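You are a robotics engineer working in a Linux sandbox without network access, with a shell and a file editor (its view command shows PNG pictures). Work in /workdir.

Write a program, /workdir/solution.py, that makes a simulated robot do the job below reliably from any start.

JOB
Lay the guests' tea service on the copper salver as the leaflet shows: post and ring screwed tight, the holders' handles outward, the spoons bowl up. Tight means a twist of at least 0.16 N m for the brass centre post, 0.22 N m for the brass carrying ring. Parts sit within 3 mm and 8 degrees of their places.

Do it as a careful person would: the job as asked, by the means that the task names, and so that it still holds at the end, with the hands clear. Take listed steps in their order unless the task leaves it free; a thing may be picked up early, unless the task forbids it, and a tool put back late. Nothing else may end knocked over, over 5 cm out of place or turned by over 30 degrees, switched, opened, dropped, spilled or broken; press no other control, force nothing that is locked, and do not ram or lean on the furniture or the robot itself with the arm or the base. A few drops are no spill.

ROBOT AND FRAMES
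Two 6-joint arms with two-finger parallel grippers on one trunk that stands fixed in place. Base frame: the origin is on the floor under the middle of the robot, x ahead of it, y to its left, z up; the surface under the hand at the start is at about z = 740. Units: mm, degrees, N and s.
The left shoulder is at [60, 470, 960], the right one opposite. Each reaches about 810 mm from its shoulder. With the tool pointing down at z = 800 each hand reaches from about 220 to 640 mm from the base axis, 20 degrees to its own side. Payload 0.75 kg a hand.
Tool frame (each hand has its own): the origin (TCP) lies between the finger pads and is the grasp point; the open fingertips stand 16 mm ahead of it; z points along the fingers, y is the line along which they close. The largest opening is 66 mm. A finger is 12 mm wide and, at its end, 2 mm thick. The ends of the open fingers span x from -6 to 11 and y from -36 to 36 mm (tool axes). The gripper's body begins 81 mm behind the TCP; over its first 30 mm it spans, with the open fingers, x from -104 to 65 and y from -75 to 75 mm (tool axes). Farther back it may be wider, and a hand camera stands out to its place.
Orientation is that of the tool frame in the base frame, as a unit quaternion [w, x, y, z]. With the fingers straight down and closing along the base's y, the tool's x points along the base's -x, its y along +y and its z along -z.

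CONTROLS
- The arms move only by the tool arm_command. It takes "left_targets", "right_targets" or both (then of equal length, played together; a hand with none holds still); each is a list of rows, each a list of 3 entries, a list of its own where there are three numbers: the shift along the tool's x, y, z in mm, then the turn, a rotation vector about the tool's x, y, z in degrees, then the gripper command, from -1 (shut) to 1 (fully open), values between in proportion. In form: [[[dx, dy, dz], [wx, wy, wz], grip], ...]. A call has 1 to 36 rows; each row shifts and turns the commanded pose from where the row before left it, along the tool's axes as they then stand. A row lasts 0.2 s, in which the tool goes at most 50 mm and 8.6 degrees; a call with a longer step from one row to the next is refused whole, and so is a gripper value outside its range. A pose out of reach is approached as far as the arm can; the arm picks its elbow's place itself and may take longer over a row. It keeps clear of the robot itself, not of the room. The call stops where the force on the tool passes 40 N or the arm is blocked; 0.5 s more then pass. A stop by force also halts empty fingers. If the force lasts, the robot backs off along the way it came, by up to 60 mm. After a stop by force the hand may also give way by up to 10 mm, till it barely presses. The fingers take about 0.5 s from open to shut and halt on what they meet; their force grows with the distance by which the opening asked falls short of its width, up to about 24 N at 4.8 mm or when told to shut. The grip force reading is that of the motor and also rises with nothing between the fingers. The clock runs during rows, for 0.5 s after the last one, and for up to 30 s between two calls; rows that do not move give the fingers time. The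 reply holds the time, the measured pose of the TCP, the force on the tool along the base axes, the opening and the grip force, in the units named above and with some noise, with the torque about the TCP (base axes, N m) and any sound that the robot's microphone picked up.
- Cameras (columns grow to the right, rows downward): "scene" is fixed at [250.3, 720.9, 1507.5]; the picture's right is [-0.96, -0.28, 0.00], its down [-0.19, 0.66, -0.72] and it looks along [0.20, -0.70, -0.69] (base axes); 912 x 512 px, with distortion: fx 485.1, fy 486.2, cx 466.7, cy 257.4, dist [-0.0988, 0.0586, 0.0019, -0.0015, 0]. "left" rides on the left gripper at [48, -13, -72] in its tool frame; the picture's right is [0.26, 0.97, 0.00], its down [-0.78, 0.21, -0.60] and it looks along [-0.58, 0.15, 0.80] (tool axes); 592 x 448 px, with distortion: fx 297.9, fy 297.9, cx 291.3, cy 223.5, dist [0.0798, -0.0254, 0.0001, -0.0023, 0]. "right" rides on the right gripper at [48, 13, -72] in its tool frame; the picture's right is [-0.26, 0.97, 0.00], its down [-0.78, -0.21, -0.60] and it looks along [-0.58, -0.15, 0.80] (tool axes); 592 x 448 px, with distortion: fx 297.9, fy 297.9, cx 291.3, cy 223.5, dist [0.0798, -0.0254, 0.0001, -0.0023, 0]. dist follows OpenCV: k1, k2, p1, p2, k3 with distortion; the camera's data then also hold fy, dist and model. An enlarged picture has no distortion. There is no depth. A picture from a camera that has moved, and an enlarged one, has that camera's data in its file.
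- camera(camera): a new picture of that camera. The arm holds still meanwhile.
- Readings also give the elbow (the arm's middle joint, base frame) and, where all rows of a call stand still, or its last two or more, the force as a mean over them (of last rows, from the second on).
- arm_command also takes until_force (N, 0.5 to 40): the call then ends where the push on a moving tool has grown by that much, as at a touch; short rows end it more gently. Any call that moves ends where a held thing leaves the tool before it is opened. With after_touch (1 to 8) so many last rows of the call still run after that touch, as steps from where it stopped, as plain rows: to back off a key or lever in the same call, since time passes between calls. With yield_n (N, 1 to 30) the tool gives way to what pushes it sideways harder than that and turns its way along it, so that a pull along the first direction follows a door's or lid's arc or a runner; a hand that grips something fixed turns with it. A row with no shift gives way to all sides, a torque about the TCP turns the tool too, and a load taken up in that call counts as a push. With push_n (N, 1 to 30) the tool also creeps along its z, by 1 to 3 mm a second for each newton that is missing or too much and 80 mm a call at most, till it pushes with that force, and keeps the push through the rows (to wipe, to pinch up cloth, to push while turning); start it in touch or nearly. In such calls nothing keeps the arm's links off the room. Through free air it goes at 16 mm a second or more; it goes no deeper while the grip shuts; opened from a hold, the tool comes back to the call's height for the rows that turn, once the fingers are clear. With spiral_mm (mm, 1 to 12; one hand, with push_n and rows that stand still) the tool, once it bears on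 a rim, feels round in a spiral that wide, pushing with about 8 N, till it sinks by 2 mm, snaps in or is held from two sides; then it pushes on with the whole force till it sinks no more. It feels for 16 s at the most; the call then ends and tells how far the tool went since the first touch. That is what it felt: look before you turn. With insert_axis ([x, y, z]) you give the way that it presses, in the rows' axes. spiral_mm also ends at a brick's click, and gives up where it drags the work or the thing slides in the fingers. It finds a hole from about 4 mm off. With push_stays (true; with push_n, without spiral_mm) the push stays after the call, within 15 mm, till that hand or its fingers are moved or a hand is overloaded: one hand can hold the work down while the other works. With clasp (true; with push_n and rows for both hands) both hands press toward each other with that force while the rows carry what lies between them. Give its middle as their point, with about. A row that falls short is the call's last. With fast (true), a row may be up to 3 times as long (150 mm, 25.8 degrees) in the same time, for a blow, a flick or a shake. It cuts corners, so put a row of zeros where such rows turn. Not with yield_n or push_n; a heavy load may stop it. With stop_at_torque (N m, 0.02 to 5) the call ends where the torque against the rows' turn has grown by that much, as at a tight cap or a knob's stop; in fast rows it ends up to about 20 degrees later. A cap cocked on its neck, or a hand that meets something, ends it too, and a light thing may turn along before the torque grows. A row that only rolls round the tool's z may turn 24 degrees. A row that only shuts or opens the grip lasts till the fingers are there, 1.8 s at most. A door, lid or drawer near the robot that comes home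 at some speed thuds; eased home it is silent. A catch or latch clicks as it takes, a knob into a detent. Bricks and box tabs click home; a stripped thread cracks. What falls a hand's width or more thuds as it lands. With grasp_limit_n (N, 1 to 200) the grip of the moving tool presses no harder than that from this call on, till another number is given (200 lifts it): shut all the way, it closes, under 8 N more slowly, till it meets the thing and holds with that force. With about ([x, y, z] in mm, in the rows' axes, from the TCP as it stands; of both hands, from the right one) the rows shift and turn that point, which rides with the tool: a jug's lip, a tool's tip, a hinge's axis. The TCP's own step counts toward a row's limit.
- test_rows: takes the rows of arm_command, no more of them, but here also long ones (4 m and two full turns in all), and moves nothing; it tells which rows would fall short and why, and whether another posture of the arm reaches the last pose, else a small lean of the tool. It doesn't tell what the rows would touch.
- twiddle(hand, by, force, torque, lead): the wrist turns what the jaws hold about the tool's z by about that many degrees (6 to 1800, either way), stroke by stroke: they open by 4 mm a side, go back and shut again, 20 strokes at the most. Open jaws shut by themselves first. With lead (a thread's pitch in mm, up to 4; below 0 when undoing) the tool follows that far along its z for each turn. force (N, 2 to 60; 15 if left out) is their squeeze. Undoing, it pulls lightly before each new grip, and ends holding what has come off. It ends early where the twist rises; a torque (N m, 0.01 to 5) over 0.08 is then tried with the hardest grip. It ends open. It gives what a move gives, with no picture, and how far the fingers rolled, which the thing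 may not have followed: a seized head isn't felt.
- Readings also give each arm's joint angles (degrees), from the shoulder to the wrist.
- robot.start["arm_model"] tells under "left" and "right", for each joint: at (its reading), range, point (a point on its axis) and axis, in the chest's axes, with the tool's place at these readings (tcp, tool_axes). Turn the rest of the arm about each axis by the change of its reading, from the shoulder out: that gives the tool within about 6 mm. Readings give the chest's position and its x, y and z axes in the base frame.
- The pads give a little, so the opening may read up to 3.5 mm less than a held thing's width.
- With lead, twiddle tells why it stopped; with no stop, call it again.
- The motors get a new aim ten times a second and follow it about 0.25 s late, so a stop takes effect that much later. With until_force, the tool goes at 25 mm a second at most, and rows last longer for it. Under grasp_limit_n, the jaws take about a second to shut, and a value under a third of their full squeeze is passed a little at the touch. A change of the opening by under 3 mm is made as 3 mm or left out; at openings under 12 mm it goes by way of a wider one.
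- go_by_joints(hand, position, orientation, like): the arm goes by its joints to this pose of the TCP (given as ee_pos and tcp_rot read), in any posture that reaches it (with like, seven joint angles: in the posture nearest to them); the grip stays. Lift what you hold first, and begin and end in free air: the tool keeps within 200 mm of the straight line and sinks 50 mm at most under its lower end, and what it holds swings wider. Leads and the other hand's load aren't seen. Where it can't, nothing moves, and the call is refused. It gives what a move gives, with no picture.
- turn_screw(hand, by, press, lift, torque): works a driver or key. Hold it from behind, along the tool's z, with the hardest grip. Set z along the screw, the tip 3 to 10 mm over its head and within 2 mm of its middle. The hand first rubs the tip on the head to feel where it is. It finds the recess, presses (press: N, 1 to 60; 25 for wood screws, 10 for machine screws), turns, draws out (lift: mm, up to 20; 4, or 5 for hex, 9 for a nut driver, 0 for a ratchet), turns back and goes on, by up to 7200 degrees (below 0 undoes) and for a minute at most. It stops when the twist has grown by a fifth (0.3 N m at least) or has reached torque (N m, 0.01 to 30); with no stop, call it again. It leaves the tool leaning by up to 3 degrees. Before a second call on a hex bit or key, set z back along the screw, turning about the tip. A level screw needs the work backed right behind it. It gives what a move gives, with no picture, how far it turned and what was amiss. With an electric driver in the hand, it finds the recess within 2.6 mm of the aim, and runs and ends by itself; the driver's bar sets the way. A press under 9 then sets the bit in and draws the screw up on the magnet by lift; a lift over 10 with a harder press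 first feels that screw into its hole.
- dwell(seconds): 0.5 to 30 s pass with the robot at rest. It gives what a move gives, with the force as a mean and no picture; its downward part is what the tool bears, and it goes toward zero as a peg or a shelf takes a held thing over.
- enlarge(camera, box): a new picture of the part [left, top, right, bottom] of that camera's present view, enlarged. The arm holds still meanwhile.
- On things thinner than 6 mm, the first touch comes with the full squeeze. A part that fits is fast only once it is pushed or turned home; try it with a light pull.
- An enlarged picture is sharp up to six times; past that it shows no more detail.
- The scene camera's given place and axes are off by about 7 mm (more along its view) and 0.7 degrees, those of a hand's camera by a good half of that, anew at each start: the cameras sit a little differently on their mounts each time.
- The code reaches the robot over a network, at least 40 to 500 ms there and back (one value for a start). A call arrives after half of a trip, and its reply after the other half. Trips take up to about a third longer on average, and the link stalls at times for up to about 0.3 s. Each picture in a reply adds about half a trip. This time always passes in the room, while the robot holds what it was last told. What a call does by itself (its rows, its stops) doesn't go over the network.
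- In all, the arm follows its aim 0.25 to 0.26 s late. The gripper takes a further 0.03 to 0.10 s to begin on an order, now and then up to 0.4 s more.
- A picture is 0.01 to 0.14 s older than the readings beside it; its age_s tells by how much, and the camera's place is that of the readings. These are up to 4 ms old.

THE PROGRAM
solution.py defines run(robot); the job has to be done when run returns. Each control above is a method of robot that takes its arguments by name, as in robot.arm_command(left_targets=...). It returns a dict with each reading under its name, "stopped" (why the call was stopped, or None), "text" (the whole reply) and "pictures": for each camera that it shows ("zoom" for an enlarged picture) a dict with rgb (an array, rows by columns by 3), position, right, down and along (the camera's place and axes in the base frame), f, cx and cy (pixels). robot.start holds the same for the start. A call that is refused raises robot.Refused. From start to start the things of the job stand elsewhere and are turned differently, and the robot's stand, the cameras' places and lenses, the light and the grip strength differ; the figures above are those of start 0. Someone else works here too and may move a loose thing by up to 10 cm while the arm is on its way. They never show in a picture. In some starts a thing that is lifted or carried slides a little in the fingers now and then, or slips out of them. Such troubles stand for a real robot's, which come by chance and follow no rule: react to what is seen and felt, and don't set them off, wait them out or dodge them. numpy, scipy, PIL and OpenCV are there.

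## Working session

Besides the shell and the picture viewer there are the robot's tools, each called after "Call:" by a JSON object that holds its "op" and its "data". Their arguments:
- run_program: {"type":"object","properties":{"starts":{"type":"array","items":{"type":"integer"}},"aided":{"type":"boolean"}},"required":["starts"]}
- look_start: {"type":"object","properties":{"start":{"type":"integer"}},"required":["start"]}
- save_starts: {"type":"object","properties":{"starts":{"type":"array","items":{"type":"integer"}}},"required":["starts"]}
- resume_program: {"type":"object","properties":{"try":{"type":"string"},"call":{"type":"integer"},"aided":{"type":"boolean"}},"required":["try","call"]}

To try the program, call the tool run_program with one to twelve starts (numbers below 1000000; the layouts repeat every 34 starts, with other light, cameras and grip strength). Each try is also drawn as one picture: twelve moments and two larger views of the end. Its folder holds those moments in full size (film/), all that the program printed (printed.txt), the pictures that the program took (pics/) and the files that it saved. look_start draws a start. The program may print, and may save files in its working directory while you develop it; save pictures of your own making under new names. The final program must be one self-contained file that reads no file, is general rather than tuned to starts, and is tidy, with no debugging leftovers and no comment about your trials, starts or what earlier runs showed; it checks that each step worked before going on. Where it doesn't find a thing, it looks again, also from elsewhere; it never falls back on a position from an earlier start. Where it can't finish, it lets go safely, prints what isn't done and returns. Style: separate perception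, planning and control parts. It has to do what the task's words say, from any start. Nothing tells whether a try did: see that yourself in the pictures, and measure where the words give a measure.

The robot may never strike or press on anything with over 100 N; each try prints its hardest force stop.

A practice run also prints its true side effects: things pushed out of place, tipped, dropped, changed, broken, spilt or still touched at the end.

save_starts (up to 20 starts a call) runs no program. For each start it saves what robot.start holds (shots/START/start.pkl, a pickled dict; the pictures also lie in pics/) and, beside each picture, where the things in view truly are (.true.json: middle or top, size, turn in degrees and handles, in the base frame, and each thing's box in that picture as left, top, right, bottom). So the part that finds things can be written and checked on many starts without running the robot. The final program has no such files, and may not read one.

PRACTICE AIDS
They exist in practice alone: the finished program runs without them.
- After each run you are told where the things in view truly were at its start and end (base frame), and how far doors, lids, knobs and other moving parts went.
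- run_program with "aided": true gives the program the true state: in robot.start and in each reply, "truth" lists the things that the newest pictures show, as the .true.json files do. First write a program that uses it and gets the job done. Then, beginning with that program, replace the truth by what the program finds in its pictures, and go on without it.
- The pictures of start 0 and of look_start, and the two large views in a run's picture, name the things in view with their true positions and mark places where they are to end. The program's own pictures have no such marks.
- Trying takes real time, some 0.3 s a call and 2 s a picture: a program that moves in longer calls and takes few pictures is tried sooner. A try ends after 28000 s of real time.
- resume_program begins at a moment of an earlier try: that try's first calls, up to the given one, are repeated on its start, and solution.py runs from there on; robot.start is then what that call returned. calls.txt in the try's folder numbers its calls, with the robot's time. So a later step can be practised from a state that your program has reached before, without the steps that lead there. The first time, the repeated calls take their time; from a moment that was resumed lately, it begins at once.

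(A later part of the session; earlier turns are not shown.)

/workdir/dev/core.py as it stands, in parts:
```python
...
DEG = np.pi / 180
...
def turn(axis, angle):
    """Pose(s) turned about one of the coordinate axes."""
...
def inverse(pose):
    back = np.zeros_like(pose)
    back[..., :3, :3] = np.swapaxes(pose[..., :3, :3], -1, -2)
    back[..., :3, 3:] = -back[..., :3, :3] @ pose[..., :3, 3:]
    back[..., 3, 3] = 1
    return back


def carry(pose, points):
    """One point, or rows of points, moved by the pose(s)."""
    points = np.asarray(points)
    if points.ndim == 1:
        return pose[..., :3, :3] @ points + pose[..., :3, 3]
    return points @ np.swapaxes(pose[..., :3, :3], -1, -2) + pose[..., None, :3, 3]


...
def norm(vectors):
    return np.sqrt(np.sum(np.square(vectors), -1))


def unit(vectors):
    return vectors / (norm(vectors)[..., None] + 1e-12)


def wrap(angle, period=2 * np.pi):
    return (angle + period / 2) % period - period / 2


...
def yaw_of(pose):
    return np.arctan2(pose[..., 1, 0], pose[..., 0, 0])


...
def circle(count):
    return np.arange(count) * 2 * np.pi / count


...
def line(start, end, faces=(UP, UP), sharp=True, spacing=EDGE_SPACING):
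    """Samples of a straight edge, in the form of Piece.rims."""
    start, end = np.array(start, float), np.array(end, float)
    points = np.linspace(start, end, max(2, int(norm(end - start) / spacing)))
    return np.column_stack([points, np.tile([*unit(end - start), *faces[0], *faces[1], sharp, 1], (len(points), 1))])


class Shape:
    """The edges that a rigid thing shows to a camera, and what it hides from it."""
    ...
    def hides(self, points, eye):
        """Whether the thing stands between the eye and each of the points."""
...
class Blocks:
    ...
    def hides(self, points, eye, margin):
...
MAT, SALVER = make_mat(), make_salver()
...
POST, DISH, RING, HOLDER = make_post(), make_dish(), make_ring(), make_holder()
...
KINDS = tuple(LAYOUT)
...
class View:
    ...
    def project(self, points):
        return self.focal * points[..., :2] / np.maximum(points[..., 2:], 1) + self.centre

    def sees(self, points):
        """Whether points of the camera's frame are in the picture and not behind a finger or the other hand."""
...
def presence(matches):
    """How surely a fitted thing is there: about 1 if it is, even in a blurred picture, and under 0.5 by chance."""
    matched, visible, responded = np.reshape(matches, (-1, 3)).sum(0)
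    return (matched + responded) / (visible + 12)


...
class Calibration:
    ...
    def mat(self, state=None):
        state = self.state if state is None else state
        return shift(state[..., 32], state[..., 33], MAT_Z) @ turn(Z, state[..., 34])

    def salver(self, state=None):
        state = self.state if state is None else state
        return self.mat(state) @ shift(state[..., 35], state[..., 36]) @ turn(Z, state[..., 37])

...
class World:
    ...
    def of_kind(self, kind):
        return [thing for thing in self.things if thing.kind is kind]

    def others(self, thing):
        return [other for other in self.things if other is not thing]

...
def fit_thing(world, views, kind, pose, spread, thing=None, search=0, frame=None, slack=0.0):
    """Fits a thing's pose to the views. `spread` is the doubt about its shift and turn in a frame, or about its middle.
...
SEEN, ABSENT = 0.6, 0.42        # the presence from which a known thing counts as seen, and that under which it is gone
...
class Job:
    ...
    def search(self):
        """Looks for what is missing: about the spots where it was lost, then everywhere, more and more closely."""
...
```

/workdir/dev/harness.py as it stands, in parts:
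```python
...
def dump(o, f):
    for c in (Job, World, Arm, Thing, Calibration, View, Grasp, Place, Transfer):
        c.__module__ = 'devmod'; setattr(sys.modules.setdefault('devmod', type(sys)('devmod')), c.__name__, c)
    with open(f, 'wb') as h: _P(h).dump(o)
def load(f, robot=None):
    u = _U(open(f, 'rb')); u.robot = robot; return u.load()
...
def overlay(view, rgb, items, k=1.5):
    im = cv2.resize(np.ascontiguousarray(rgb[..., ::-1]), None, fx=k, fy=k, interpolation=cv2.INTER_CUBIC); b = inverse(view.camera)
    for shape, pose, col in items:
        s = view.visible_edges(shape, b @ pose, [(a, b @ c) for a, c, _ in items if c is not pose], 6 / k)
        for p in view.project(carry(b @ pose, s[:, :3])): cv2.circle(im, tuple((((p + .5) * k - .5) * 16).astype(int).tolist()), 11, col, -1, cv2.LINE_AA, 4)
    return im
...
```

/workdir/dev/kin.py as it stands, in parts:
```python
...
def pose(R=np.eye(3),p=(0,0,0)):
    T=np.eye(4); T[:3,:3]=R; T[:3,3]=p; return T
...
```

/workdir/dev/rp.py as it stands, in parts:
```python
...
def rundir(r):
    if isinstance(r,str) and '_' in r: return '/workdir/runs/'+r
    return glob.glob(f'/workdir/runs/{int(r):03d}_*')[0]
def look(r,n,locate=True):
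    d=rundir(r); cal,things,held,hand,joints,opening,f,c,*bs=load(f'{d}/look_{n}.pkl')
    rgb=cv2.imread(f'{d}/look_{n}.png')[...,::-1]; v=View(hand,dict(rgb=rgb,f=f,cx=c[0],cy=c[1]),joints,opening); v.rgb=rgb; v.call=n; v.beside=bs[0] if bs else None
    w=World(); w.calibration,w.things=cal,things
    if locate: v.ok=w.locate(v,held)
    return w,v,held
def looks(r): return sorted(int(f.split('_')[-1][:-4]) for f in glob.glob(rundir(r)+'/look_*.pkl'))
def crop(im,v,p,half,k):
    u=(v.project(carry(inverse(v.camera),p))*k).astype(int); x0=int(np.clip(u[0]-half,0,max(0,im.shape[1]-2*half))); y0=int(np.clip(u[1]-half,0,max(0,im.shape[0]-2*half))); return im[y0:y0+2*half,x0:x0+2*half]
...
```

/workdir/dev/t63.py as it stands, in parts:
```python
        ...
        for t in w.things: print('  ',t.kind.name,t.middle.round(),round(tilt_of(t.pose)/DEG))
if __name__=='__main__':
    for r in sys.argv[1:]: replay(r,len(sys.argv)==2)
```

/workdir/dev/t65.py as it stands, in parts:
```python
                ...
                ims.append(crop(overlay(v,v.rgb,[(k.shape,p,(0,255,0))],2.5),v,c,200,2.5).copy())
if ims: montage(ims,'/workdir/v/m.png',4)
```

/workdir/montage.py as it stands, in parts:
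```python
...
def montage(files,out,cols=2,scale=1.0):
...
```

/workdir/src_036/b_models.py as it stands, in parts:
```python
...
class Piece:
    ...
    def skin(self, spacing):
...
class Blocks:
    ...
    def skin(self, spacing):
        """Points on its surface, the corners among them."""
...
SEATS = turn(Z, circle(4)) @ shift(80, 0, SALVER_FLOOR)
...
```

```bash
cd /workdir/dev; cat > t69.py <<'EOF'
from rp import *
ims=[]
for r,n,xy in (('036_start52',422,(523,66)),('036_start54',504,(387,-14)),('036_start55',448,(552,96)),('036_start55',473,(551,94)),('036_start55',554,(473,14)),('036_start57',557,(409,120))):
    w,v,held=look(r,n)
    t=min(w.of_kind(HOLDER),key=lambda t:norm(t.pose[:2,3]-xy))
    a=overlay(v,v.rgb,[],2); b=overlay(v,v.rgb,[(HOLDER.shape,t.pose,(0,255,0))],2)
    ims+= [crop(a,v,t.middle,210,2).copy(),crop(b,v,t.middle,210,2).copy()]; cv2.putText(ims[-2],f'{r[-2:]}:{n}',(5,25),0,.9,(255,255,0),2)
montage(ims,'/workdir/v/m.png',4)
EOF
python3 t69.py
```

```text
(no output)
```

View /workdir/v/m.png

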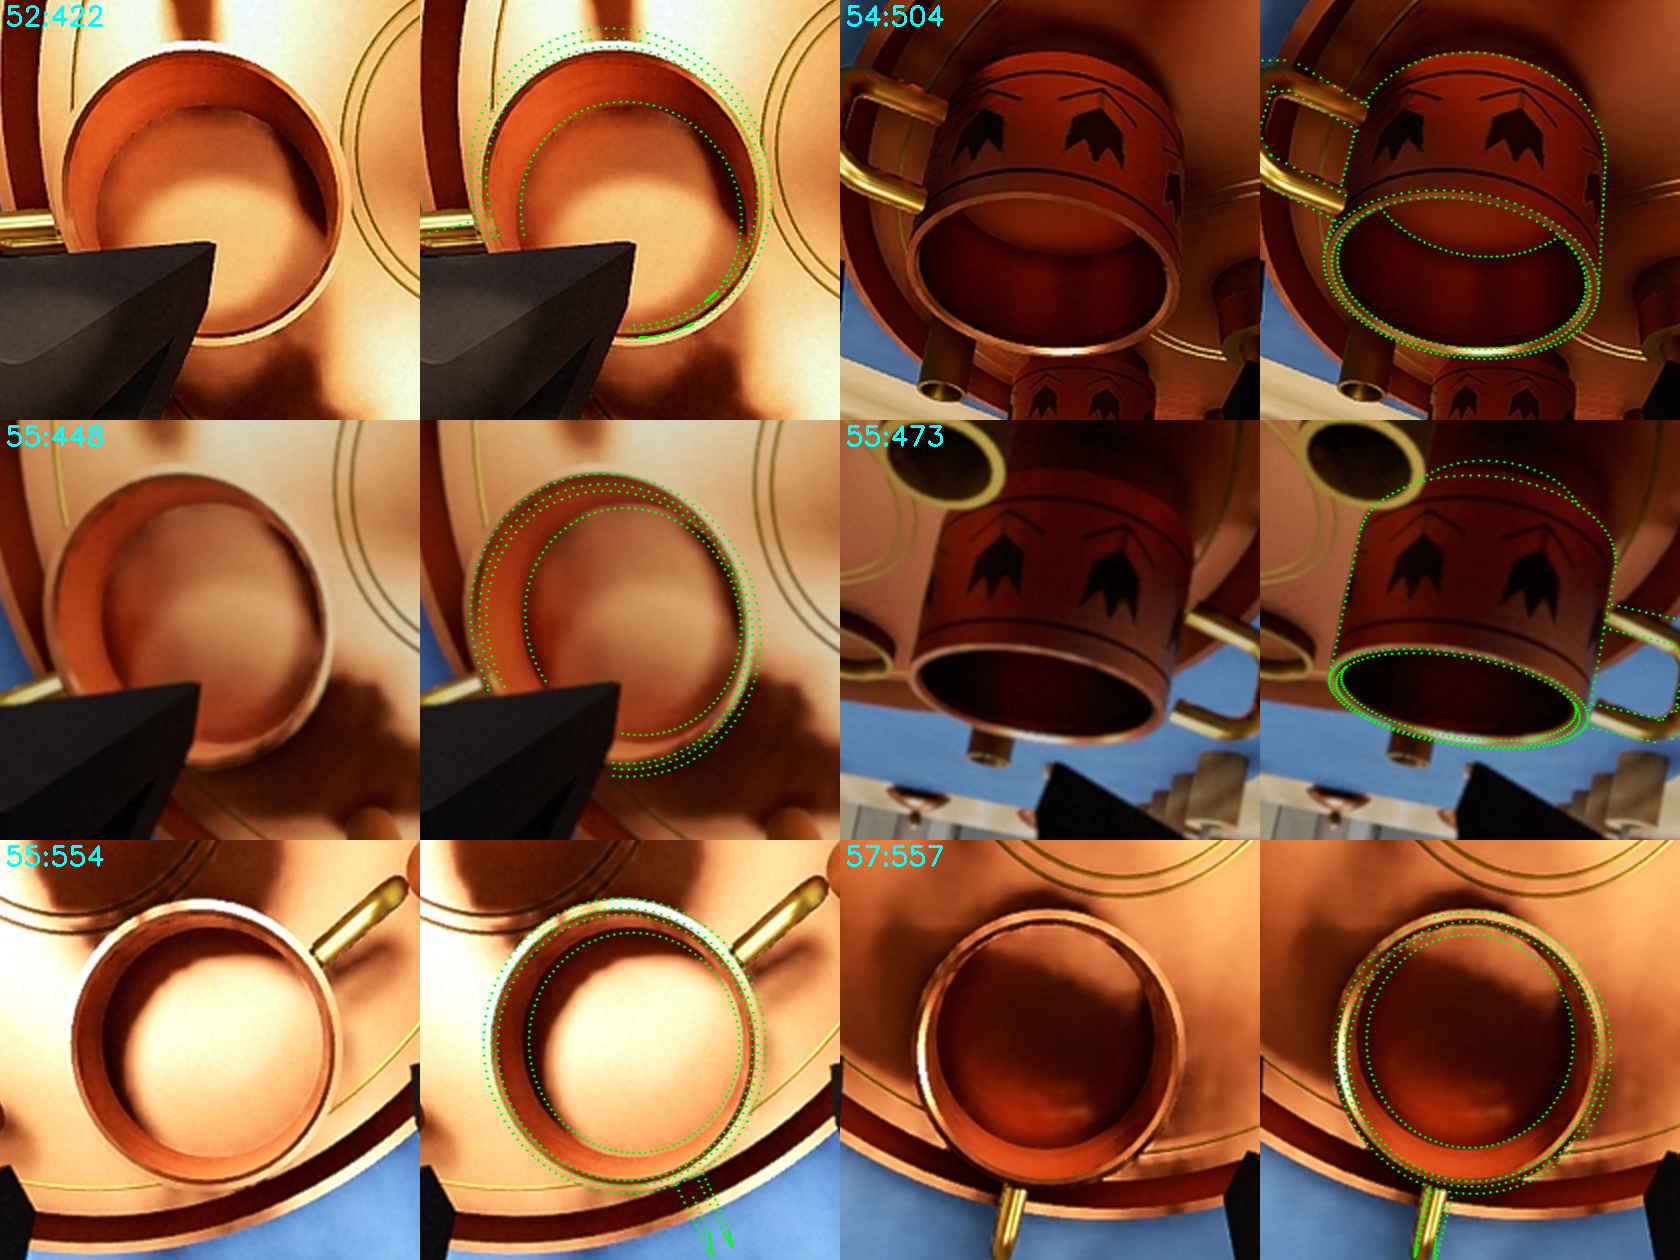

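```bash
cd /workdir/dev
cat > t70.py <<'EOF'
# collect (view, holder) samples
from rp import *
import re
TR={'034_start46':[-2,0,0,6],'034_start48':[-2,0,-1,1],'034_start49':[0,1,0,0],'034_start50':[0,0,-1,-1],'034_start51':[0,-1,-1,0],
'036_start52':[5,0,0,3],'036_start53':[1,0,5,1],'036_start54':[0,0,0,0],'036_start55':[-1,-1,1,0],'036_start56':[-1,-2,0,0],'036_start57':[-1,0,1,1]}
part=int(sys.argv[1]); out=[]
for r in list(TR)[part::2]:
    txt=open(rundir(r)+'/out.txt').read()
    first=int(re.search(r'\[(\d+) [^\]]*\] FILL holder',txt)[1]); glass=int(re.search(r'\[(\d+) [^\]]*\] FILL glass',txt)[1])
    ins=[int(x) for x in re.findall(r'\[(\d+) [^\]]*\] FILL inspect',txt)]
    last=max(ins)
    for n in looks(r):
        if not (first<=n<=glass or last<n<last+24): continue
        w,v,held=look(r,n)
        if held and held[0] is HOLDER and False: continue
        for t in w.of_kind(HOLDER):
            seen=inverse(v.camera)@t.pose
            if norm(seen[:3,3])>400 or v.sees(carry(seen,HOLDER.skin[::10])).mean()<0.5 or held: continue
            S=w.calibration.salver()@SEATS; k=norm(S[:,:2,3]-t.pose[:2,3]).argmin(); seated=norm(S[k,:2,3]-t.pose[:2,3])<6
            if seated: true=yaw_of(S[k])+TR[r][k]*DEG; sure=n>max(i for i in ins if i<=glass)
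            else:
                m=inverse(w.calibration.mat())@t.pose
                if abs(m[1,3]-195)>5 or abs(yaw_of(m)/DEG-90)>12: continue
                true=yaw_of(w.calibration.mat())+np.pi/2; sure=True
            pose=t.pose@turn(Z,wrap(true-yaw_of(t.pose)))
            fitted,mt=fit_thing(w,[v],HOLDER,pose,(2,2,1,1*DEG,1*DEG,4*DEG),t,300)
            if presence(mt)<SEEN: continue
            out.append(dict(r=r,n=n,camera=v.camera,mount=v.mount,true=true,pose=fitted,prior=t.pose,seated=seated,sure=sure,final=n>last and last>glass,others=[(o.kind.name,o.pose) for o in w.others(t)],salver=w.calibration.salver(),mat=w.calibration.mat(),dist=norm(seen[:3,3])))
    print(r,len(out),flush=True)
pickle.dump(out,open(f'h{part}.pkl','wb'))
EOF
(python3 t70.py 0 > _0.txt 2>&1 &) ; time python3 t70.py 1; sleep 20; cat _0.txt; sed -n 1,140p ../src/b_models.py
```

```text
034_start48 64
034_start50 111
036_start52 169
036_start54 227
036_start56 281
034_start46 52
034_start49 106
034_start51 141
036_start53 191
036_start55 269


# ======================================================================================================================
# Models of the things and of the gripper
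# ======================================================================================================================

TABLE_Z, MAT_Z = 740.0, 752.0
MAT_EXTENT = np.array([[-149.0, -359.0], [168.4, 357.4]])      # in the mat's frame, whose origin is under the salver
LEAFLET_FOOT, LEAFLET_SPAN = 198.0, (-260.0, 345.0)            # the strip behind the mat in which the leaflet leans
SALVER_RADIUS, SALVER_FLOOR = 126.0, 4.0
EDGE_SPACING = 1.5


class Piece:
    """A turned piece: its profile (radius, height) runs from below, round the outside, to the top."""

    def __init__(self, profile, place=np.eye(4), solid=True, clarity=1.0, crease=25 * DEG):
        self.profile, self.place = np.array(profile, float), place
        self.solid, self.clarity, self.crease = solid, clarity, crease
        self.steps = np.diff(self.profile, axis=0)
        self.normals = unit(np.column_stack([self.steps[:, 1], -self.steps[:, 0]]))

    def rims(self):
        """Samples of its circular edges: point, tangent, the normals of both faces, whether sharp, clarity."""
        linear, rows = self.place[:3, :3], []
        for (radius, height), below, above in zip(self.profile[1:-1], self.normals[:-1], self.normals[1:]):
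            angle = circle(max(10, int(2 * np.pi * radius * norm(linear[:, 0]) / EDGE_SPACING)))
            out = np.column_stack([np.cos(angle), np.sin(angle), 0 * angle])
            faces = [(out * across + UP * along) @ np.linalg.inv(linear) for across, along in (below, above)]
            sharp = np.full(len(angle), below @ above < np.cos(self.crease))
            rows.append(np.column_stack([carry(self.place, out * radius + UP * height), np.cross(UP, out) @ linear.T,
                                         *faces, sharp, np.full(len(angle), self.clarity)]))
        return rows

    def flanks(self):
        """Samples along its sides, whose outline depends on the view: radius, height, direction, side, clarity."""
        rows = []
        for start, step in zip(self.profile, self.steps):
            count = int(round(norm(step) / EDGE_SPACING)) if abs(step[1]) > 0.01 else 0
            rows += [(*(start + step * (i + 0.5) / count), *step, side, self.clarity)
                     for i in range(count) for side in (-1, 1)]
        return np.array(rows).reshape(-1, 6)

    def skin(self, spacing):
        points = []
        for start, step in zip(self.profile, self.steps):
            for radius, height in np.linspace(start, start + step, int(norm(step) / spacing) + 1, endpoint=False):
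                angle = circle(int(2 * np.pi * radius / spacing) + 2)
                points.append(np.column_stack([radius * np.cos(angle), radius * np.sin(angle), height + 0 * angle]))
        return carry(self.place, np.vstack(points + [[[0, 0, self.profile[-1, 1]]]]))


def rod(start, end, radius):
    """A round bar in the x-z plane."""
    dx, dz = np.subtract(end, start)
    return Piece([(radius, 0), (radius, np.hypot(dx, dz))], shift(start[0], 0, start[1]) @ turn(Y, np.arctan2(dx, dz)))


def line(start, end, faces=(UP, UP), sharp=True, spacing=EDGE_SPACING):
    """Samples of a straight edge, in the form of Piece.rims."""
    start, end = np.array(start, float), np.array(end, float)
    points = np.linspace(start, end, max(2, int(norm(end - start) / spacing)))
    return np.column_stack([points, np.tile([*unit(end - start), *faces[0], *faces[1], sharp, 1], (len(points), 1))])


class Shape:
    """The edges that a rigid thing shows to a camera, and what it hides from it."""

    def __init__(self, pieces=(), lines=()):
        self.pieces = list(pieces)
        self.rims = np.vstack([rows for piece in self.pieces for rows in piece.rims()] + list(lines))
        self.places = np.array([piece.place for piece in self.pieces]).reshape(-1, 4, 4)
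        self.backs = np.linalg.inv(self.places)
        flanks = [np.insert(piece.flanks(), 0, i, 1) for i, piece in enumerate(self.pieces)]
        self.flanks = np.vstack(flanks + [np.zeros((0, 7))])
        self.cones = np.array([(i, *(start - 0.15 * normal), *step) for i, piece in enumerate(self.pieces) if piece.solid
                               for start, step, normal in zip(piece.profile, piece.steps, piece.normals)]).reshape(-1, 5)
        self.centre = (self.rims[:, :3].min(0) + self.rims[:, :3].max(0)) / 2
        self.radius = norm(self.rims[:, :3] - self.centre).max() + 1

    def edges(self, eye, spacing):
        """The edge samples that are seen from the eye, about `spacing` apart: points, tangents, clarity."""
        rims, flanks = (rows[(np.arange(len(rows)) * 0.618034) % 1 < EDGE_SPACING / spacing]
                        for rows in (self.rims, self.flanks))
        first, second = (np.sum(rims[:, i:i + 3] * (eye - rims[:, :3]), 1) > 0 for i in (6, 9))
        rims = rims[(first != second) | (first & (rims[:, 12] > 0))]
        index = flanks[:, 0].astype(int)
        radius, height, widening, rise, side, clarity = flanks[:, 1:].T
        local = carry(self.backs, eye)[index]
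        cosine = (radius + widening / rise * (local[:, 2] - height)) / (norm(local[:, :2]) + 1e-9)
        angle = np.arctan2(local[:, 1], local[:, 0]) + side * np.arccos(np.clip(cosine, -1, 1))
        points, tangents = (np.einsum("nij,nj->ni", self.places[index, :3, :3],
                                      np.column_stack([r * np.cos(angle), r * np.sin(angle), z]))
                            for r, z in ((radius, height), (widening, rise)))
        outline = np.column_stack([points + self.places[index, :3, 3], tangents, clarity])[np.abs(cosine) < 1]
        samples = np.vstack([rims[:, [0, 1, 2, 3, 4, 5, 13]], outline])
        return samples[~self.hides(samples[:, :3], eye)]

    def hides(self, points, eye):
        """Whether the thing stands between the eye and each of the points."""
        rays = points - eye
        nearest = np.clip(rays @ (self.centre - eye) / np.sum(rays ** 2, 1), 0, 1)
        hidden = norm(eye + nearest[:, None] * rays - self.centre) < self.radius
        if not hidden.any():
            return hidden
        index = self.cones[:, 0].astype(int)
        radius, height, widening, rise = self.cones[:, 1:].T
        rise = np.where(np.abs(rise) < 1e-3, 1e-3, rise)
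        ex, ey, ez = carry(self.backs, eye)[index].T
        dx, dy, dz = (rays[hidden] @ self.backs[index, axis, :3].T for axis in (X, Y, Z))
        at_eye, growth = radius + widening / rise * (ez - height), widening / rise * dz
        a, b = dx * dx + dy * dy - growth ** 2 + 1e-12, dx * ex + dy * ey - at_eye * growth
        square = b * b - a * (ex * ex + ey * ey - at_eye ** 2)
        root, end, hit = np.sqrt(np.maximum(square, 0)), 1 - 0.8 / norm(rays[hidden])[:, None], False
        for along in ((-b - root) / a, (-b + root) / a):
            level = (ez + along * dz - height) / rise
            hit = hit | ((square > 0) & (level >= 0) & (level <= 1) & (along > 0) & (along < end)).any(1)
        hidden[hidden] = hit
        return hidden


class Blocks:
    """A body made of convex blocks, each given by its corners."""

    def __init__(self, blocks):
        self.corners = np.vstack(blocks).astype(float)
        hulls = [ConvexHull(block) for block in blocks]
        self.faces = [np.unique(hull.equations.round(4), axis=0).astype(np.float32) for hull in hulls]
        self.triangles = np.vstack([hull.points[hull.simplices] for hull in hulls])

    def contains(self, points, margin=0.0):
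        return np.any([(points @ faces[:, :3].T + faces[:, 3]).max(1) < margin for faces in self.faces], 0)

    def hides(self, points, eye, margin):
        hidden = np.zeros(len(points), bool)
        for faces in self.faces:
            rate = (points - eye) @ faces[:, :3].T
            crossing = (margin - faces[:, :3] @ eye - faces[:, 3]) / np.where(rate == 0, 1e-9, rate)
            enters, leaves = np.where(rate < 0, crossing, 0).max(1), np.where(rate >= 0, crossing, 1).min(1)
            hidden |= np.maximum(enters, 0) < np.minimum(leaves, 1)
real	3m54.002s
user	3m42.941s
sys	0m4.029s
```

```bash
cd /workdir/dev; cat > t71.py <<'EOF'
from rp import *
D=pickle.load(open('h0.pkl','rb'))+pickle.load(open('h1.pkl','rb'))
KN={k.name:k for k in KINDS}
CUP=Shape(HOLDER.shape.pieces[:1])
bends=[(30.5, 17.05), (43.8, 18.4), (48.3, 22.7), (48.3, 35.8), (43.8, 40.2), (30.5, 39.3)]
LINE=np.vstack([line((a[0],0,a[1]),(b[0],0,b[1]))[:-1,:6] for a,b in zip(bends,bends[1:])])
def get(d):
    w,v,held=look(d['r'],d['n'],False); v.camera,v.mount=d['camera'],d['mount']
    return v,[(KN[k].shape,p) for k,p in d['others']]+[(SALVER,d['salver']),(MAT,d['mat'])]
OFF=np.array([-5.5,-4.2,-1.6,-.8,0,.8,1.6,4.2,5.5])
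def taps(v,bodies,pose,spins):
    poses=inverse(v.camera)@pose@turn(Z,spins)
    pts=carry(poses,LINE[:,:3]); tan=LINE[:,3:]@np.swapaxes(poses[:,:3,:3],1,2)
    across=unit(np.cross(pts,tan))
    px=v.project(pts[:,:,None]+OFF[:,None]*across[:,:,None]).astype(np.float32)
    f=cv2.remap(v.features,px.reshape(len(spins),-1,2),None,cv2.INTER_LINEAR,borderMode=cv2.BORDER_REPLICATE).reshape(len(spins),len(LINE),len(OFF),3)
    P=pts.reshape(-1,3); vis=v.sees(P)
    for shape,p in bodies+[(CUP,pose)]:
        b=inverse(p)@v.camera; vis[vis]=~shape.hides(carry(b,P[vis]),b[:3,3])
    return f,vis.reshape(len(spins),-1)
if __name__=='__main__':
    spins=wrap(circle(180)); out=[]
    for d in D:
        v,bodies=get(d); pose=d['pose']@turn(Z,wrap(d['true']-yaw_of(d['pose'])))
        f,vis=taps(v,bodies,pose,spins); out.append((f.astype(np.float16),vis))
    pickle.dump(out,open('h_taps.pkl','wb')); print(len(D),len(LINE))
EOF
time python3 t71.py
cat > t72.py <<'EOF'
from t71 import *
T=pickle.load(open('h_taps.pkl','rb')); spins=wrap(circle(180))/DEG
import collections
byrun=collections.defaultdict(list)
for d,(f,vis) in zip(D,T):
    f=f.astype(np.float32); b=0.8*f[...,2]-f[...,1]/1.5
    if vis[0].mean()>0.5 and d['sure']: byrun[d['r'],d['seated']].append((np.median(b[0][vis[0]][:,2:7]),np.percentile(b[0][vis[0]][:,2:7],20),np.median(b[30:150][vis[30:150]]),np.percentile(b[30:150][vis[30:150]],90)))
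for k,x in byrun.items(): x=np.array(x); print(k,len(x),'handle med',np.percentile(x[:,0],[5,50]).round(3),'p20',np.median(x[:,1]).round(3),'else med',np.median(x[:,2]).round(3),'p90',np.percentile(x[:,3],[50,95]).round(3))
EOF
python3 t72.py
```

```text
623 27
('034_start46', np.False_) 7 handle med [0.04 0.05] p20 0.011 else med -0.045 p90 [-0.02  0.01]
('034_start46', np.True_) 26 handle med [-0.02  0.04] p20 -0.061 else med -0.135 p90 [-0.    0.05]
('034_start49', np.False_) 6 handle med [0.01 0.03] p20 -0.002 else med -0.018 p90 [-0.01 -0.01]
('034_start49', np.True_) 19 handle med [-0.02  0.03] p20 -0.092 else med -0.179 p90 [0.04 0.12]
('034_start51', np.False_) 9 handle med [0.04 0.06] p20 0.037 else med -0.008 p90 [0.01 0.03]
('034_start51', np.True_) 12 handle med [0.   0.02] p20 -0.037 else med -0.121 p90 [0.03 0.04]
('036_start53', np.False_) 10 handle med [0.04 0.06] p20 0.024 else med -0.027 p90 [-0.01  0.03]
('036_start53', np.True_) 23 handle med [-0.01  0.03] p20 -0.062 else med -0.034 p90 [0.06 0.09]
('036_start55', np.False_) 9 handle med [0.04 0.06] p20 0.019 else med -0.038 p90 [-0.    0.01]
('036_start55', np.True_) 21 handle med [-0.02  0.03] p20 -0.03 else med -0.1 p90 [0.01 0.03]
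('036_start57', np.False_) 13 handle med [0.04 0.05] p20 0.015 else med -0.028 p90 [-0.01  0.04]
('036_start57', np.True_) 28 handle med [-0.02  0.02] p20 -0.048 else med -0.088 p90 [0.02 0.05]
('034_start48', np.False_) 10 handle med [0.01 0.03] p20 -0.005 else med -0.024 p90 [-0.01  0.04]
('034_start48', np.True_) 22 handle med [-0.02  0.01] p20 -0.043 else med -0.087 p90 [0.03 0.08]
('034_start50', np.False_) 9 handle med [0.02 0.03] p20 0.001 else med -0.022 p90 [-0.01  0.02]
('034_start50', np.True_) 20 handle med [-0.07  0.03] p20 -0.054 else med -0.155 p90 [-0.01  0.04]
('036_start52', np.False_) 10 handle med [0.01 0.02] p20 -0.022 else med -0.031 p90 [-0.01  0.03]
('036_start52', np.True_) 26 handle med [-0.04  0.01] p20 -0.111 else med -0.134 p90 [0.03 0.06]
('036_start54', np.False_) 11 handle med [0.02 0.03] p20 0.005 else med -0.027 p90 [-0.01  0.02]
('036_start54', np.True_) 25 handle med [-0.03  0.01] p20 -0.078 else med -0.131 p90 [-0.    0.04]
('036_start56', np.False_) 8 handle med [0.03 0.05] p20 0.012 else med -0.01 p90 [0.01 0.05]
('036_start56', np.True_) 18 handle med [-0.02  0.04] p20 -0.045 else med -0.158 p90 [-0.    0.06]
real	0m22.545s
user	0m34.681s
sys	0m1.283s
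```

```bash
cd /workdir/dev; cat > t73.py <<'EOF'
from t71 import *
rng=np.random.default_rng(int(sys.argv[1])); ims=[]
C=[d for d in D if d['seated'] and d['sure']]
for i in rng.choice(len(C),12,replace=False):
    d=C[i]; v,b=get(d); pose=d['pose']@turn(Z,wrap(d['true']-yaw_of(d['pose'])))
    k=d['dist']/100*0.9
    br=0.8*v.features[...,2]-v.features[...,1]/1.5
    g=np.clip((br+0.15)/0.25*255,0,255).astype(np.uint8); g=np.dstack([g]*3)
    a=overlay(v,v.rgb,[],k); b=overlay(v,g,[],k)
    for p in v.project(carry(inverse(v.camera)@pose,LINE[::2,:3])): cv2.circle(b,tuple(((p+.5)*k-.5).round().astype(int).tolist()),1,(0,0,255),-1)
    c=carry(pose,np.array([25,0,30.]))
    ims+=[crop(a,v,c,130,k).copy(),crop(b,v,c,130,k).copy()]; cv2.putText(ims[-2],f"{d['r'][-2:]}:{d['n']} {d['dist']:.0f}",(5,18),0,.6,(255,255,0),2)
montage(ims,'/workdir/v/m.png',6)
EOF
python3 t73.py 0
```

```text
(no output)
```

View /workdir/v/m.png

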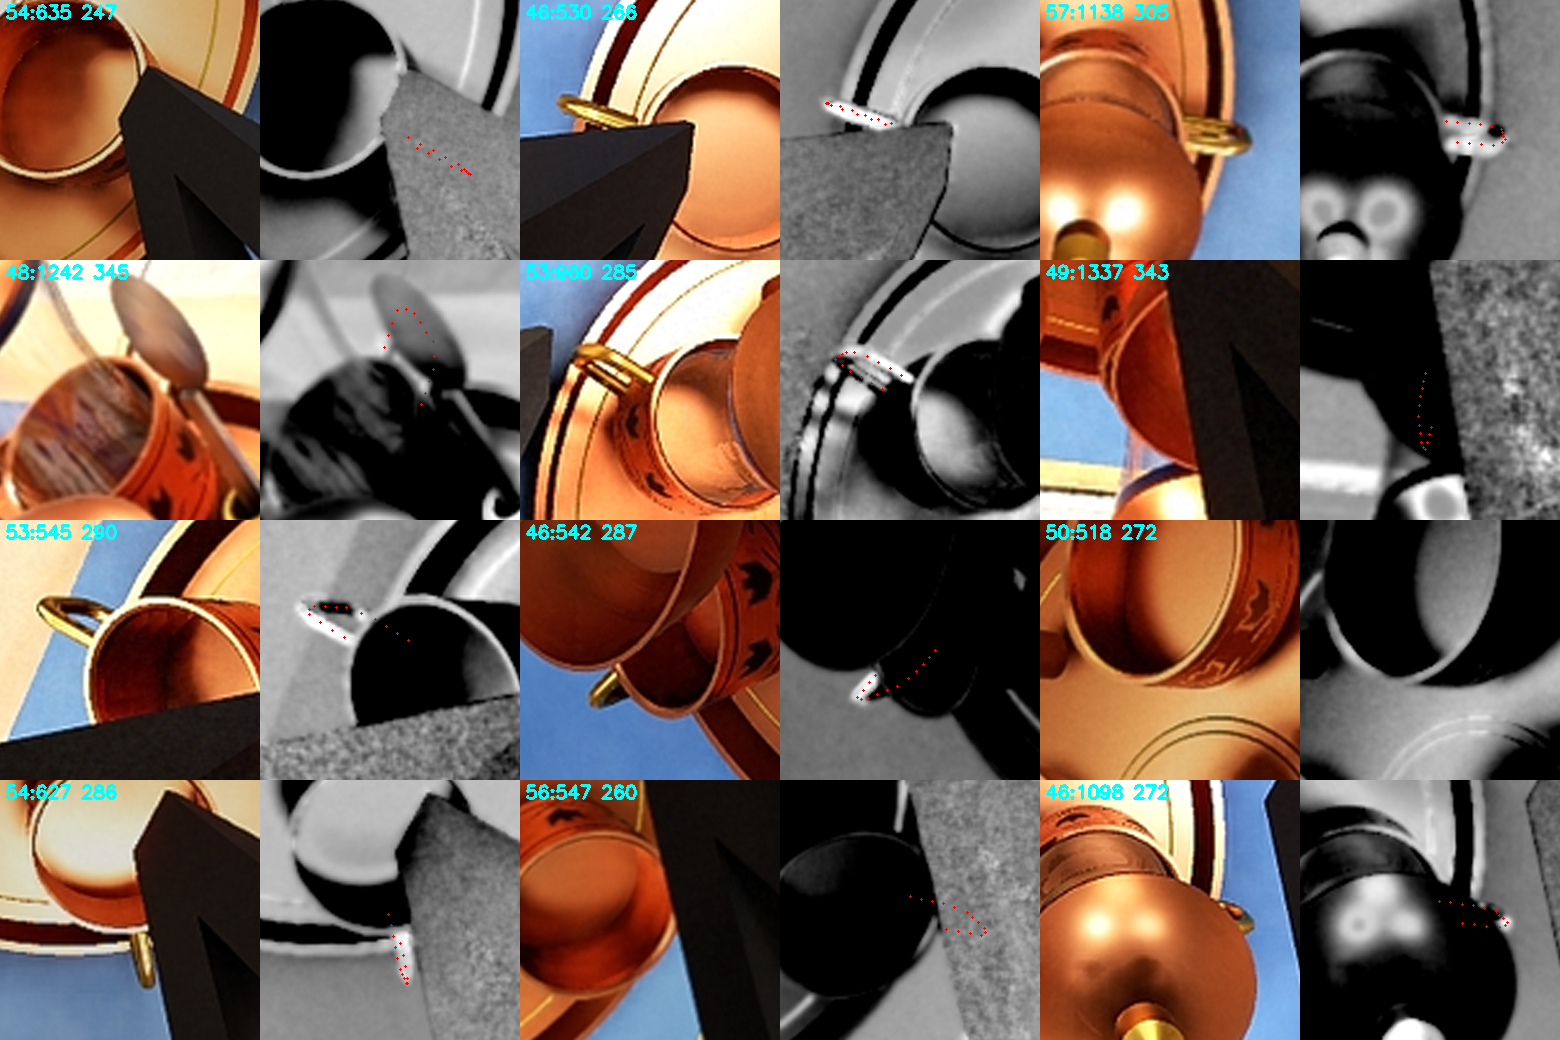

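```bash
cd /workdir/dev; cat > t74.py <<'EOF'
from t71 import *
T=pickle.load(open('h_taps.pkl','rb')); spins=wrap(circle(180))/DEG
idx=[i for i,d in enumerate(D) if d['sure']]
F=np.array([T[i][0] for i in idx]); V=np.array([T[i][1] for i in idx]); dist=np.array([D[i]['dist'] for i in idx])
B=(0.8*F[...,2]-F[...,1]/1.5).astype(np.float32)
ins=B[...,2:7].mean(-1); L=B[...,:2].mean(-1); R=B[...,7:].mean(-1)
top=LINE[:,2]>30
Fi=F[...,2:7,:].astype(np.float32).mean(-2); con=np.minimum(norm(Fi-F[...,:2,:].astype(np.float32).mean(-2)),norm(Fi-F[...,7:,:].astype(np.float32).mean(-2)))
def ev(name,e,wt):
    S=(e*V*wt).sum(-1)/wt.sum(); vis=(V[:,0]*wt).sum(-1)/wt.sum()
    near=np.abs(spins)<21; n=S[:,near].max(1); far=S[:,~near].max(1); err=spins[near][S[:,near].argmax(1)]
    g=vis>0.6
    print(f'{name:28s} vis>.6: {g.sum()} near p1/5/50 {np.percentile(n[g],[1,5,50]).round(2)} far p50/95/99/max {np.percentile(far,[50,95,99,100]).round(2)} flips {(far>n)[g].sum()} far-near max {(far-n).max():.2f} | err rms {np.sqrt((err[g]**2).mean()):.1f} >4: {(np.abs(err[g])>4).sum()} >6: {(np.abs(err[g])>6).sum()}')
    return S
if __name__=='__main__':
  for wn,wt in (('all',np.ones(len(LINE))),('top',top*1.0),('mix',top*.7+.3)):
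    ridge=ins-np.maximum(L,R); ridge2=ins-(L+R)/2
    ev(wn+' ridge max',np.clip(ridge/0.04,-.3,1),wt)
    ev(wn+' ridge mean',np.clip(ridge2/0.06,-.3,1),wt)
    ev(wn+' abs',np.clip((ins+.01)/0.04,-.3,1),wt)
    ev(wn+' min(abs,ridge)',np.clip(np.minimum((ins+.03)/0.05,ridge/0.04),-.3,1),wt)
    ev(wn+' min(abs,ridge2)',np.clip(np.minimum((ins+.03)/0.05,ridge2/0.05),-.3,1),wt)
    ev(wn+' min(abs,con)',np.clip(np.minimum((ins+.03)/0.05,(con-.05)/0.15),-.3,1),wt)
    ev(wn+' min(abs,ridge2,con)',np.clip(np.minimum(np.minimum((ins+.03)/0.05,ridge2/0.04),(con-.03)/0.12),-.3,1),wt)
EOF
python3 t74.py
```

```text
all ridge max                vis>.6: 318 near p1/5/50 [0.11 0.18 0.49] far p50/95/99/max [0.18 0.4  0.63 0.79] flips 40 far-near max 0.56 | err rms 3.2 >4: 42 >6: 14
all ridge mean               vis>.6: 318 near p1/5/50 [0.28 0.33 0.58] far p50/95/99/max [0.48 0.71 0.84 0.91] flips 113 far-near max 0.91 | err rms 5.3 >4: 69 >6: 42
all abs                      vis>.6: 318 near p1/5/50 [0.17 0.27 0.63] far p50/95/99/max [0.48 1.   1.   1.  ] flips 138 far-near max 1.00 | err rms 5.9 >4: 66 >6: 49
all min(abs,ridge)           vis>.6: 318 near p1/5/50 [0.06 0.16 0.46] far p50/95/99/max [0.03 0.26 0.35 0.46] flips 14 far-near max 0.46 | err rms 3.0 >4: 36 >6: 10
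all min(abs,ridge2)          vis>.6: 318 near p1/5/50 [0.16 0.26 0.54] far p50/95/99/max [0.17 0.56 0.71 0.88] flips 42 far-near max 0.74 | err rms 3.3 >4: 45 >6: 22
all min(abs,con)             vis>.6: 318 near p1/5/50 [0.15 0.29 0.62] far p50/95/99/max [0.14 0.48 0.6  0.86] flips 15 far-near max 0.60 | err rms 3.0 >4: 39 >6: 12
all min(abs,ridge2,con)      vis>.6: 318 near p1/5/50 [0.12 0.25 0.53] far p50/95/99/max [0.1  0.44 0.59 0.89] flips 23 far-near max 0.63 | err rms 2.8 >4: 35 >6: 14
top ridge max                vis>.6: 337 near p1/5/50 [0.11 0.28 0.72] far p50/95/99/max [0.31 0.77 0.9  1.  ] flips 53 far-near max 0.91 | err rms 2.9 >4: 32 >6: 11
top ridge mean               vis>.6: 337 near p1/5/50 [0.4  0.49 0.81] far p50/95/99/max [0.69 1.   1.   1.  ] flips 121 far-near max 1.00 | err rms 4.5 >4: 56 >6: 27
top abs                      vis>.6: 337 near p1/5/50 [0.22 0.45 0.91] far p50/95/99/max [0.61 1.   1.   1.  ] flips 87 far-near max 1.00 | err rms 5.0 >4: 55 >6: 41
top min(abs,ridge)           vis>.6: 337 near p1/5/50 [0.06 0.26 0.7 ] far p50/95/99/max [0.09 0.43 0.73 0.95] flips 12 far-near max 0.91 | err rms 3.2 >4: 32 >6: 13
top min(abs,ridge2)          vis>.6: 337 near p1/5/50 [0.26 0.42 0.81] far p50/95/99/max [0.3  0.8  0.95 1.  ] flips 32 far-near max 0.95 | err rms 3.1 >4: 42 >6: 17
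top min(abs,con)             vis>.6: 337 near p1/5/50 [0.26 0.48 0.9 ] far p50/95/99/max [0.23 0.59 0.74 0.99] flips 10 far-near max 0.70 | err rms 2.6 >4: 45 >6: 22
top min(abs,ridge2,con)      vis>.6: 337 near p1/5/50 [0.18 0.4  0.83] far p50/95/99/max [0.21 0.58 0.79 1.  ] flips 16 far-near max 0.84 | err rms 2.5 >4: 34 >6: 13
mix ridge max                vis>.6: 331 near p1/5/50 [0.09 0.23 0.61] far p50/95/99/max [0.25 0.57 0.7  0.83] flips 47 far-near max 0.68 | err rms 2.9 >4: 27 >6: 10
mix ridge mean               vis>.6: 331 near p1/5/50 [0.32 0.42 0.69] far p50/95/99/max [0.59 0.84 0.9  0.93] flips 122 far-near max 0.91 | err rms 4.8 >4: 59 >6: 35
mix abs                      vis>.6: 331 near p1/5/50 [0.17 0.38 0.75] far p50/95/99/max [0.53 1.   1.   1.  ] flips 117 far-near max 1.00 | err rms 5.5 >4: 59 >6: 44
mix min(abs,ridge)           vis>.6: 331 near p1/5/50 [0.04 0.19 0.59] far p50/95/99/max [0.05 0.32 0.5  0.7 ] flips 11 far-near max 0.70 | err rms 3.1 >4: 25 >6: 10
mix min(abs,ridge2)          vis>.6: 331 near p1/5/50 [0.19 0.32 0.68] far p50/95/99/max [0.22 0.66 0.84 0.95] flips 32 far-near max 0.79 | err rms 3.1 >4: 39 >6: 18
mix min(abs,con)             vis>.6: 331 near p1/5/50 [0.19 0.38 0.74] far p50/95/99/max [0.18 0.5  0.66 0.93] flips 9 far-near max 0.62 | err rms 2.7 >4: 36 >6: 15
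mix min(abs,ridge2,con)      vis>.6: 331 near p1/5/50 [0.13 0.32 0.69] far p50/95/99/max [0.14 0.49 0.66 0.95] flips 18 far-near max 0.64 | err rms 2.4 >4: 30 >6: 13
```

```bash
cd /workdir/dev; cat > t75.py <<'EOF'
from t74 import *
ridge=ins-np.maximum(L,R); wt=top*.7+.3
for a in (0.02,0.03,0.05):
  for c0,c1 in ((.05,.15),(.08,.15)):
    for r0 in (0.01,0.03,.06):
        ev(f'a{a} c{c0} r{r0}',np.clip(np.minimum(np.minimum((ins+a)/0.05,(ridge+r0)/0.04),(con-c0)/c1),-.3,1),wt)
S=ev('x',np.clip(np.minimum(np.minimum((ins+.03)/0.05,(ridge+.03)/0.04),(con-.05)/.15),-.3,1),wt)
near=np.abs(spins)<21; m=S[:,~near].max(1)-S[:,near].max(1); ims=[]
for j in np.argsort(-m)[:12]:
    d=D[idx[j]]; v,b=get(d); pose=d['pose']@turn(Z,wrap(d['true']-yaw_of(d['pose']))); k=d['dist']/100*0.9
    a=overlay(v,v.rgb,[],k); far=spins[~near][S[j,~near].argmax()]*DEG
    for sp,col in ((0,(0,255,0)),(far,(255,0,0))):
        for p in v.project(carry(inverse(v.camera)@pose@turn(Z,sp),LINE[::2,:3])): cv2.circle(a,tuple(((p+.5)*k-.5).round().astype(int).tolist()),1,col,-1)
    ims+=[crop(a,v,carry(pose,np.array([0,0,30.])),190,k).copy()]; cv2.putText(ims[-1],f"{d['r'][-2:]}:{d['n']} {d['dist']:.0f} m{m[j]:.2f}",(5,18),0,.6,(255,255,0),2)
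montage(ims,'/workdir/v/m.png',4)
EOF
python3 t75.py
```

```text
a0.02 c0.05 r0.01            vis>.6: 331 near p1/5/50 [0.02 0.19 0.6 ] far p50/95/99/max [0.03 0.24 0.39 0.5 ] flips 9 far-near max 0.50 | err rms 3.0 >4: 16 >6: 10
a0.02 c0.05 r0.03            vis>.6: 331 near p1/5/50 [0.13 0.26 0.64] far p50/95/99/max [0.08 0.36 0.47 0.55] flips 11 far-near max 0.52 | err rms 2.5 >4: 20 >6: 9
a0.02 c0.05 r0.06            vis>.6: 331 near p1/5/50 [0.14 0.27 0.68] far p50/95/99/max [0.12 0.45 0.62 0.71] flips 9 far-near max 0.55 | err rms 2.6 >4: 25 >6: 11
a0.02 c0.08 r0.01            vis>.6: 331 near p1/5/50 [0.   0.17 0.58] far p50/95/99/max [0.   0.22 0.29 0.47] flips 10 far-near max 0.40 | err rms 2.9 >4: 14 >6: 10
a0.02 c0.08 r0.03            vis>.6: 331 near p1/5/50 [0.06 0.24 0.62] far p50/95/99/max [0.02 0.28 0.41 0.54] flips 10 far-near max 0.43 | err rms 2.6 >4: 18 >6: 8
a0.02 c0.08 r0.06            vis>.6: 331 near p1/5/50 [0.08 0.27 0.66] far p50/95/99/max [0.05 0.35 0.53 0.66] flips 9 far-near max 0.43 | err rms 2.7 >4: 18 >6: 8
a0.03 c0.05 r0.01            vis>.6: 331 near p1/5/50 [0.08 0.23 0.61] far p50/95/99/max [0.06 0.28 0.39 0.51] flips 11 far-near max 0.50 | err rms 2.7 >4: 18 >6: 8
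a0.03 c0.05 r0.03            vis>.6: 331 near p1/5/50 [0.16 0.31 0.66] far p50/95/99/max [0.12 0.37 0.47 0.59] flips 12 far-near max 0.52 | err rms 2.4 >4: 21 >6: 8
a0.03 c0.05 r0.06            vis>.6: 331 near p1/5/50 [0.19 0.36 0.72] far p50/95/99/max [0.16 0.48 0.64 0.71] flips 10 far-near max 0.55 | err rms 2.6 >4: 29 >6: 10
a0.03 c0.08 r0.01            vis>.6: 331 near p1/5/50 [0.02 0.19 0.6 ] far p50/95/99/max [0.01 0.24 0.3  0.51] flips 11 far-near max 0.40 | err rms 2.7 >4: 18 >6: 9
a0.03 c0.08 r0.03            vis>.6: 331 near p1/5/50 [0.1  0.27 0.64] far p50/95/99/max [0.05 0.29 0.42 0.58] flips 10 far-near max 0.43 | err rms 2.4 >4: 18 >6: 7
a0.03 c0.08 r0.06            vis>.6: 331 near p1/5/50 [0.14 0.34 0.69] far p50/95/99/max [0.08 0.37 0.57 0.66] flips 9 far-near max 0.43 | err rms 2.5 >4: 22 >6: 8
a0.05 c0.05 r0.01            vis>.6: 331 near p1/5/50 [0.1  0.25 0.62] far p50/95/99/max [0.09 0.3  0.39 0.58] flips 9 far-near max 0.49 | err rms 2.9 >4: 21 >6: 9
a0.05 c0.05 r0.03            vis>.6: 331 near p1/5/50 [0.2  0.34 0.68] far p50/95/99/max [0.17 0.4  0.48 0.62] flips 10 far-near max 0.51 | err rms 2.8 >4: 25 >6: 10
a0.05 c0.05 r0.06            vis>.6: 331 near p1/5/50 [0.3  0.42 0.74] far p50/95/99/max [0.23 0.52 0.67 0.71] flips 6 far-near max 0.60 | err rms 2.7 >4: 39 >6: 15
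a0.05 c0.08 r0.01            vis>.6: 331 near p1/5/50 [0.03 0.21 0.61] far p50/95/99/max [0.03 0.26 0.36 0.58] flips 10 far-near max 0.39 | err rms 2.7 >4: 21 >6: 10
a0.05 c0.08 r0.03            vis>.6: 331 near p1/5/50 [0.13 0.3  0.66] far p50/95/99/max [0.09 0.34 0.43 0.61] flips 7 far-near max 0.42 | err rms 2.4 >4: 19 >6: 7
a0.05 c0.08 r0.06            vis>.6: 331 near p1/5/50 [0.25 0.38 0.73] far p50/95/99/max [0.14 0.43 0.58 0.66] flips 6 far-near max 0.45 | err rms 2.5 >4: 30 >6: 12
x                            vis>.6: 331 near p1/5/50 [0.16 0.31 0.66] far p50/95/99/max [0.12 0.37 0.47 0.59] flips 12 far-near max 0.52 | err rms 2.4 >4: 21 >6: 8
```

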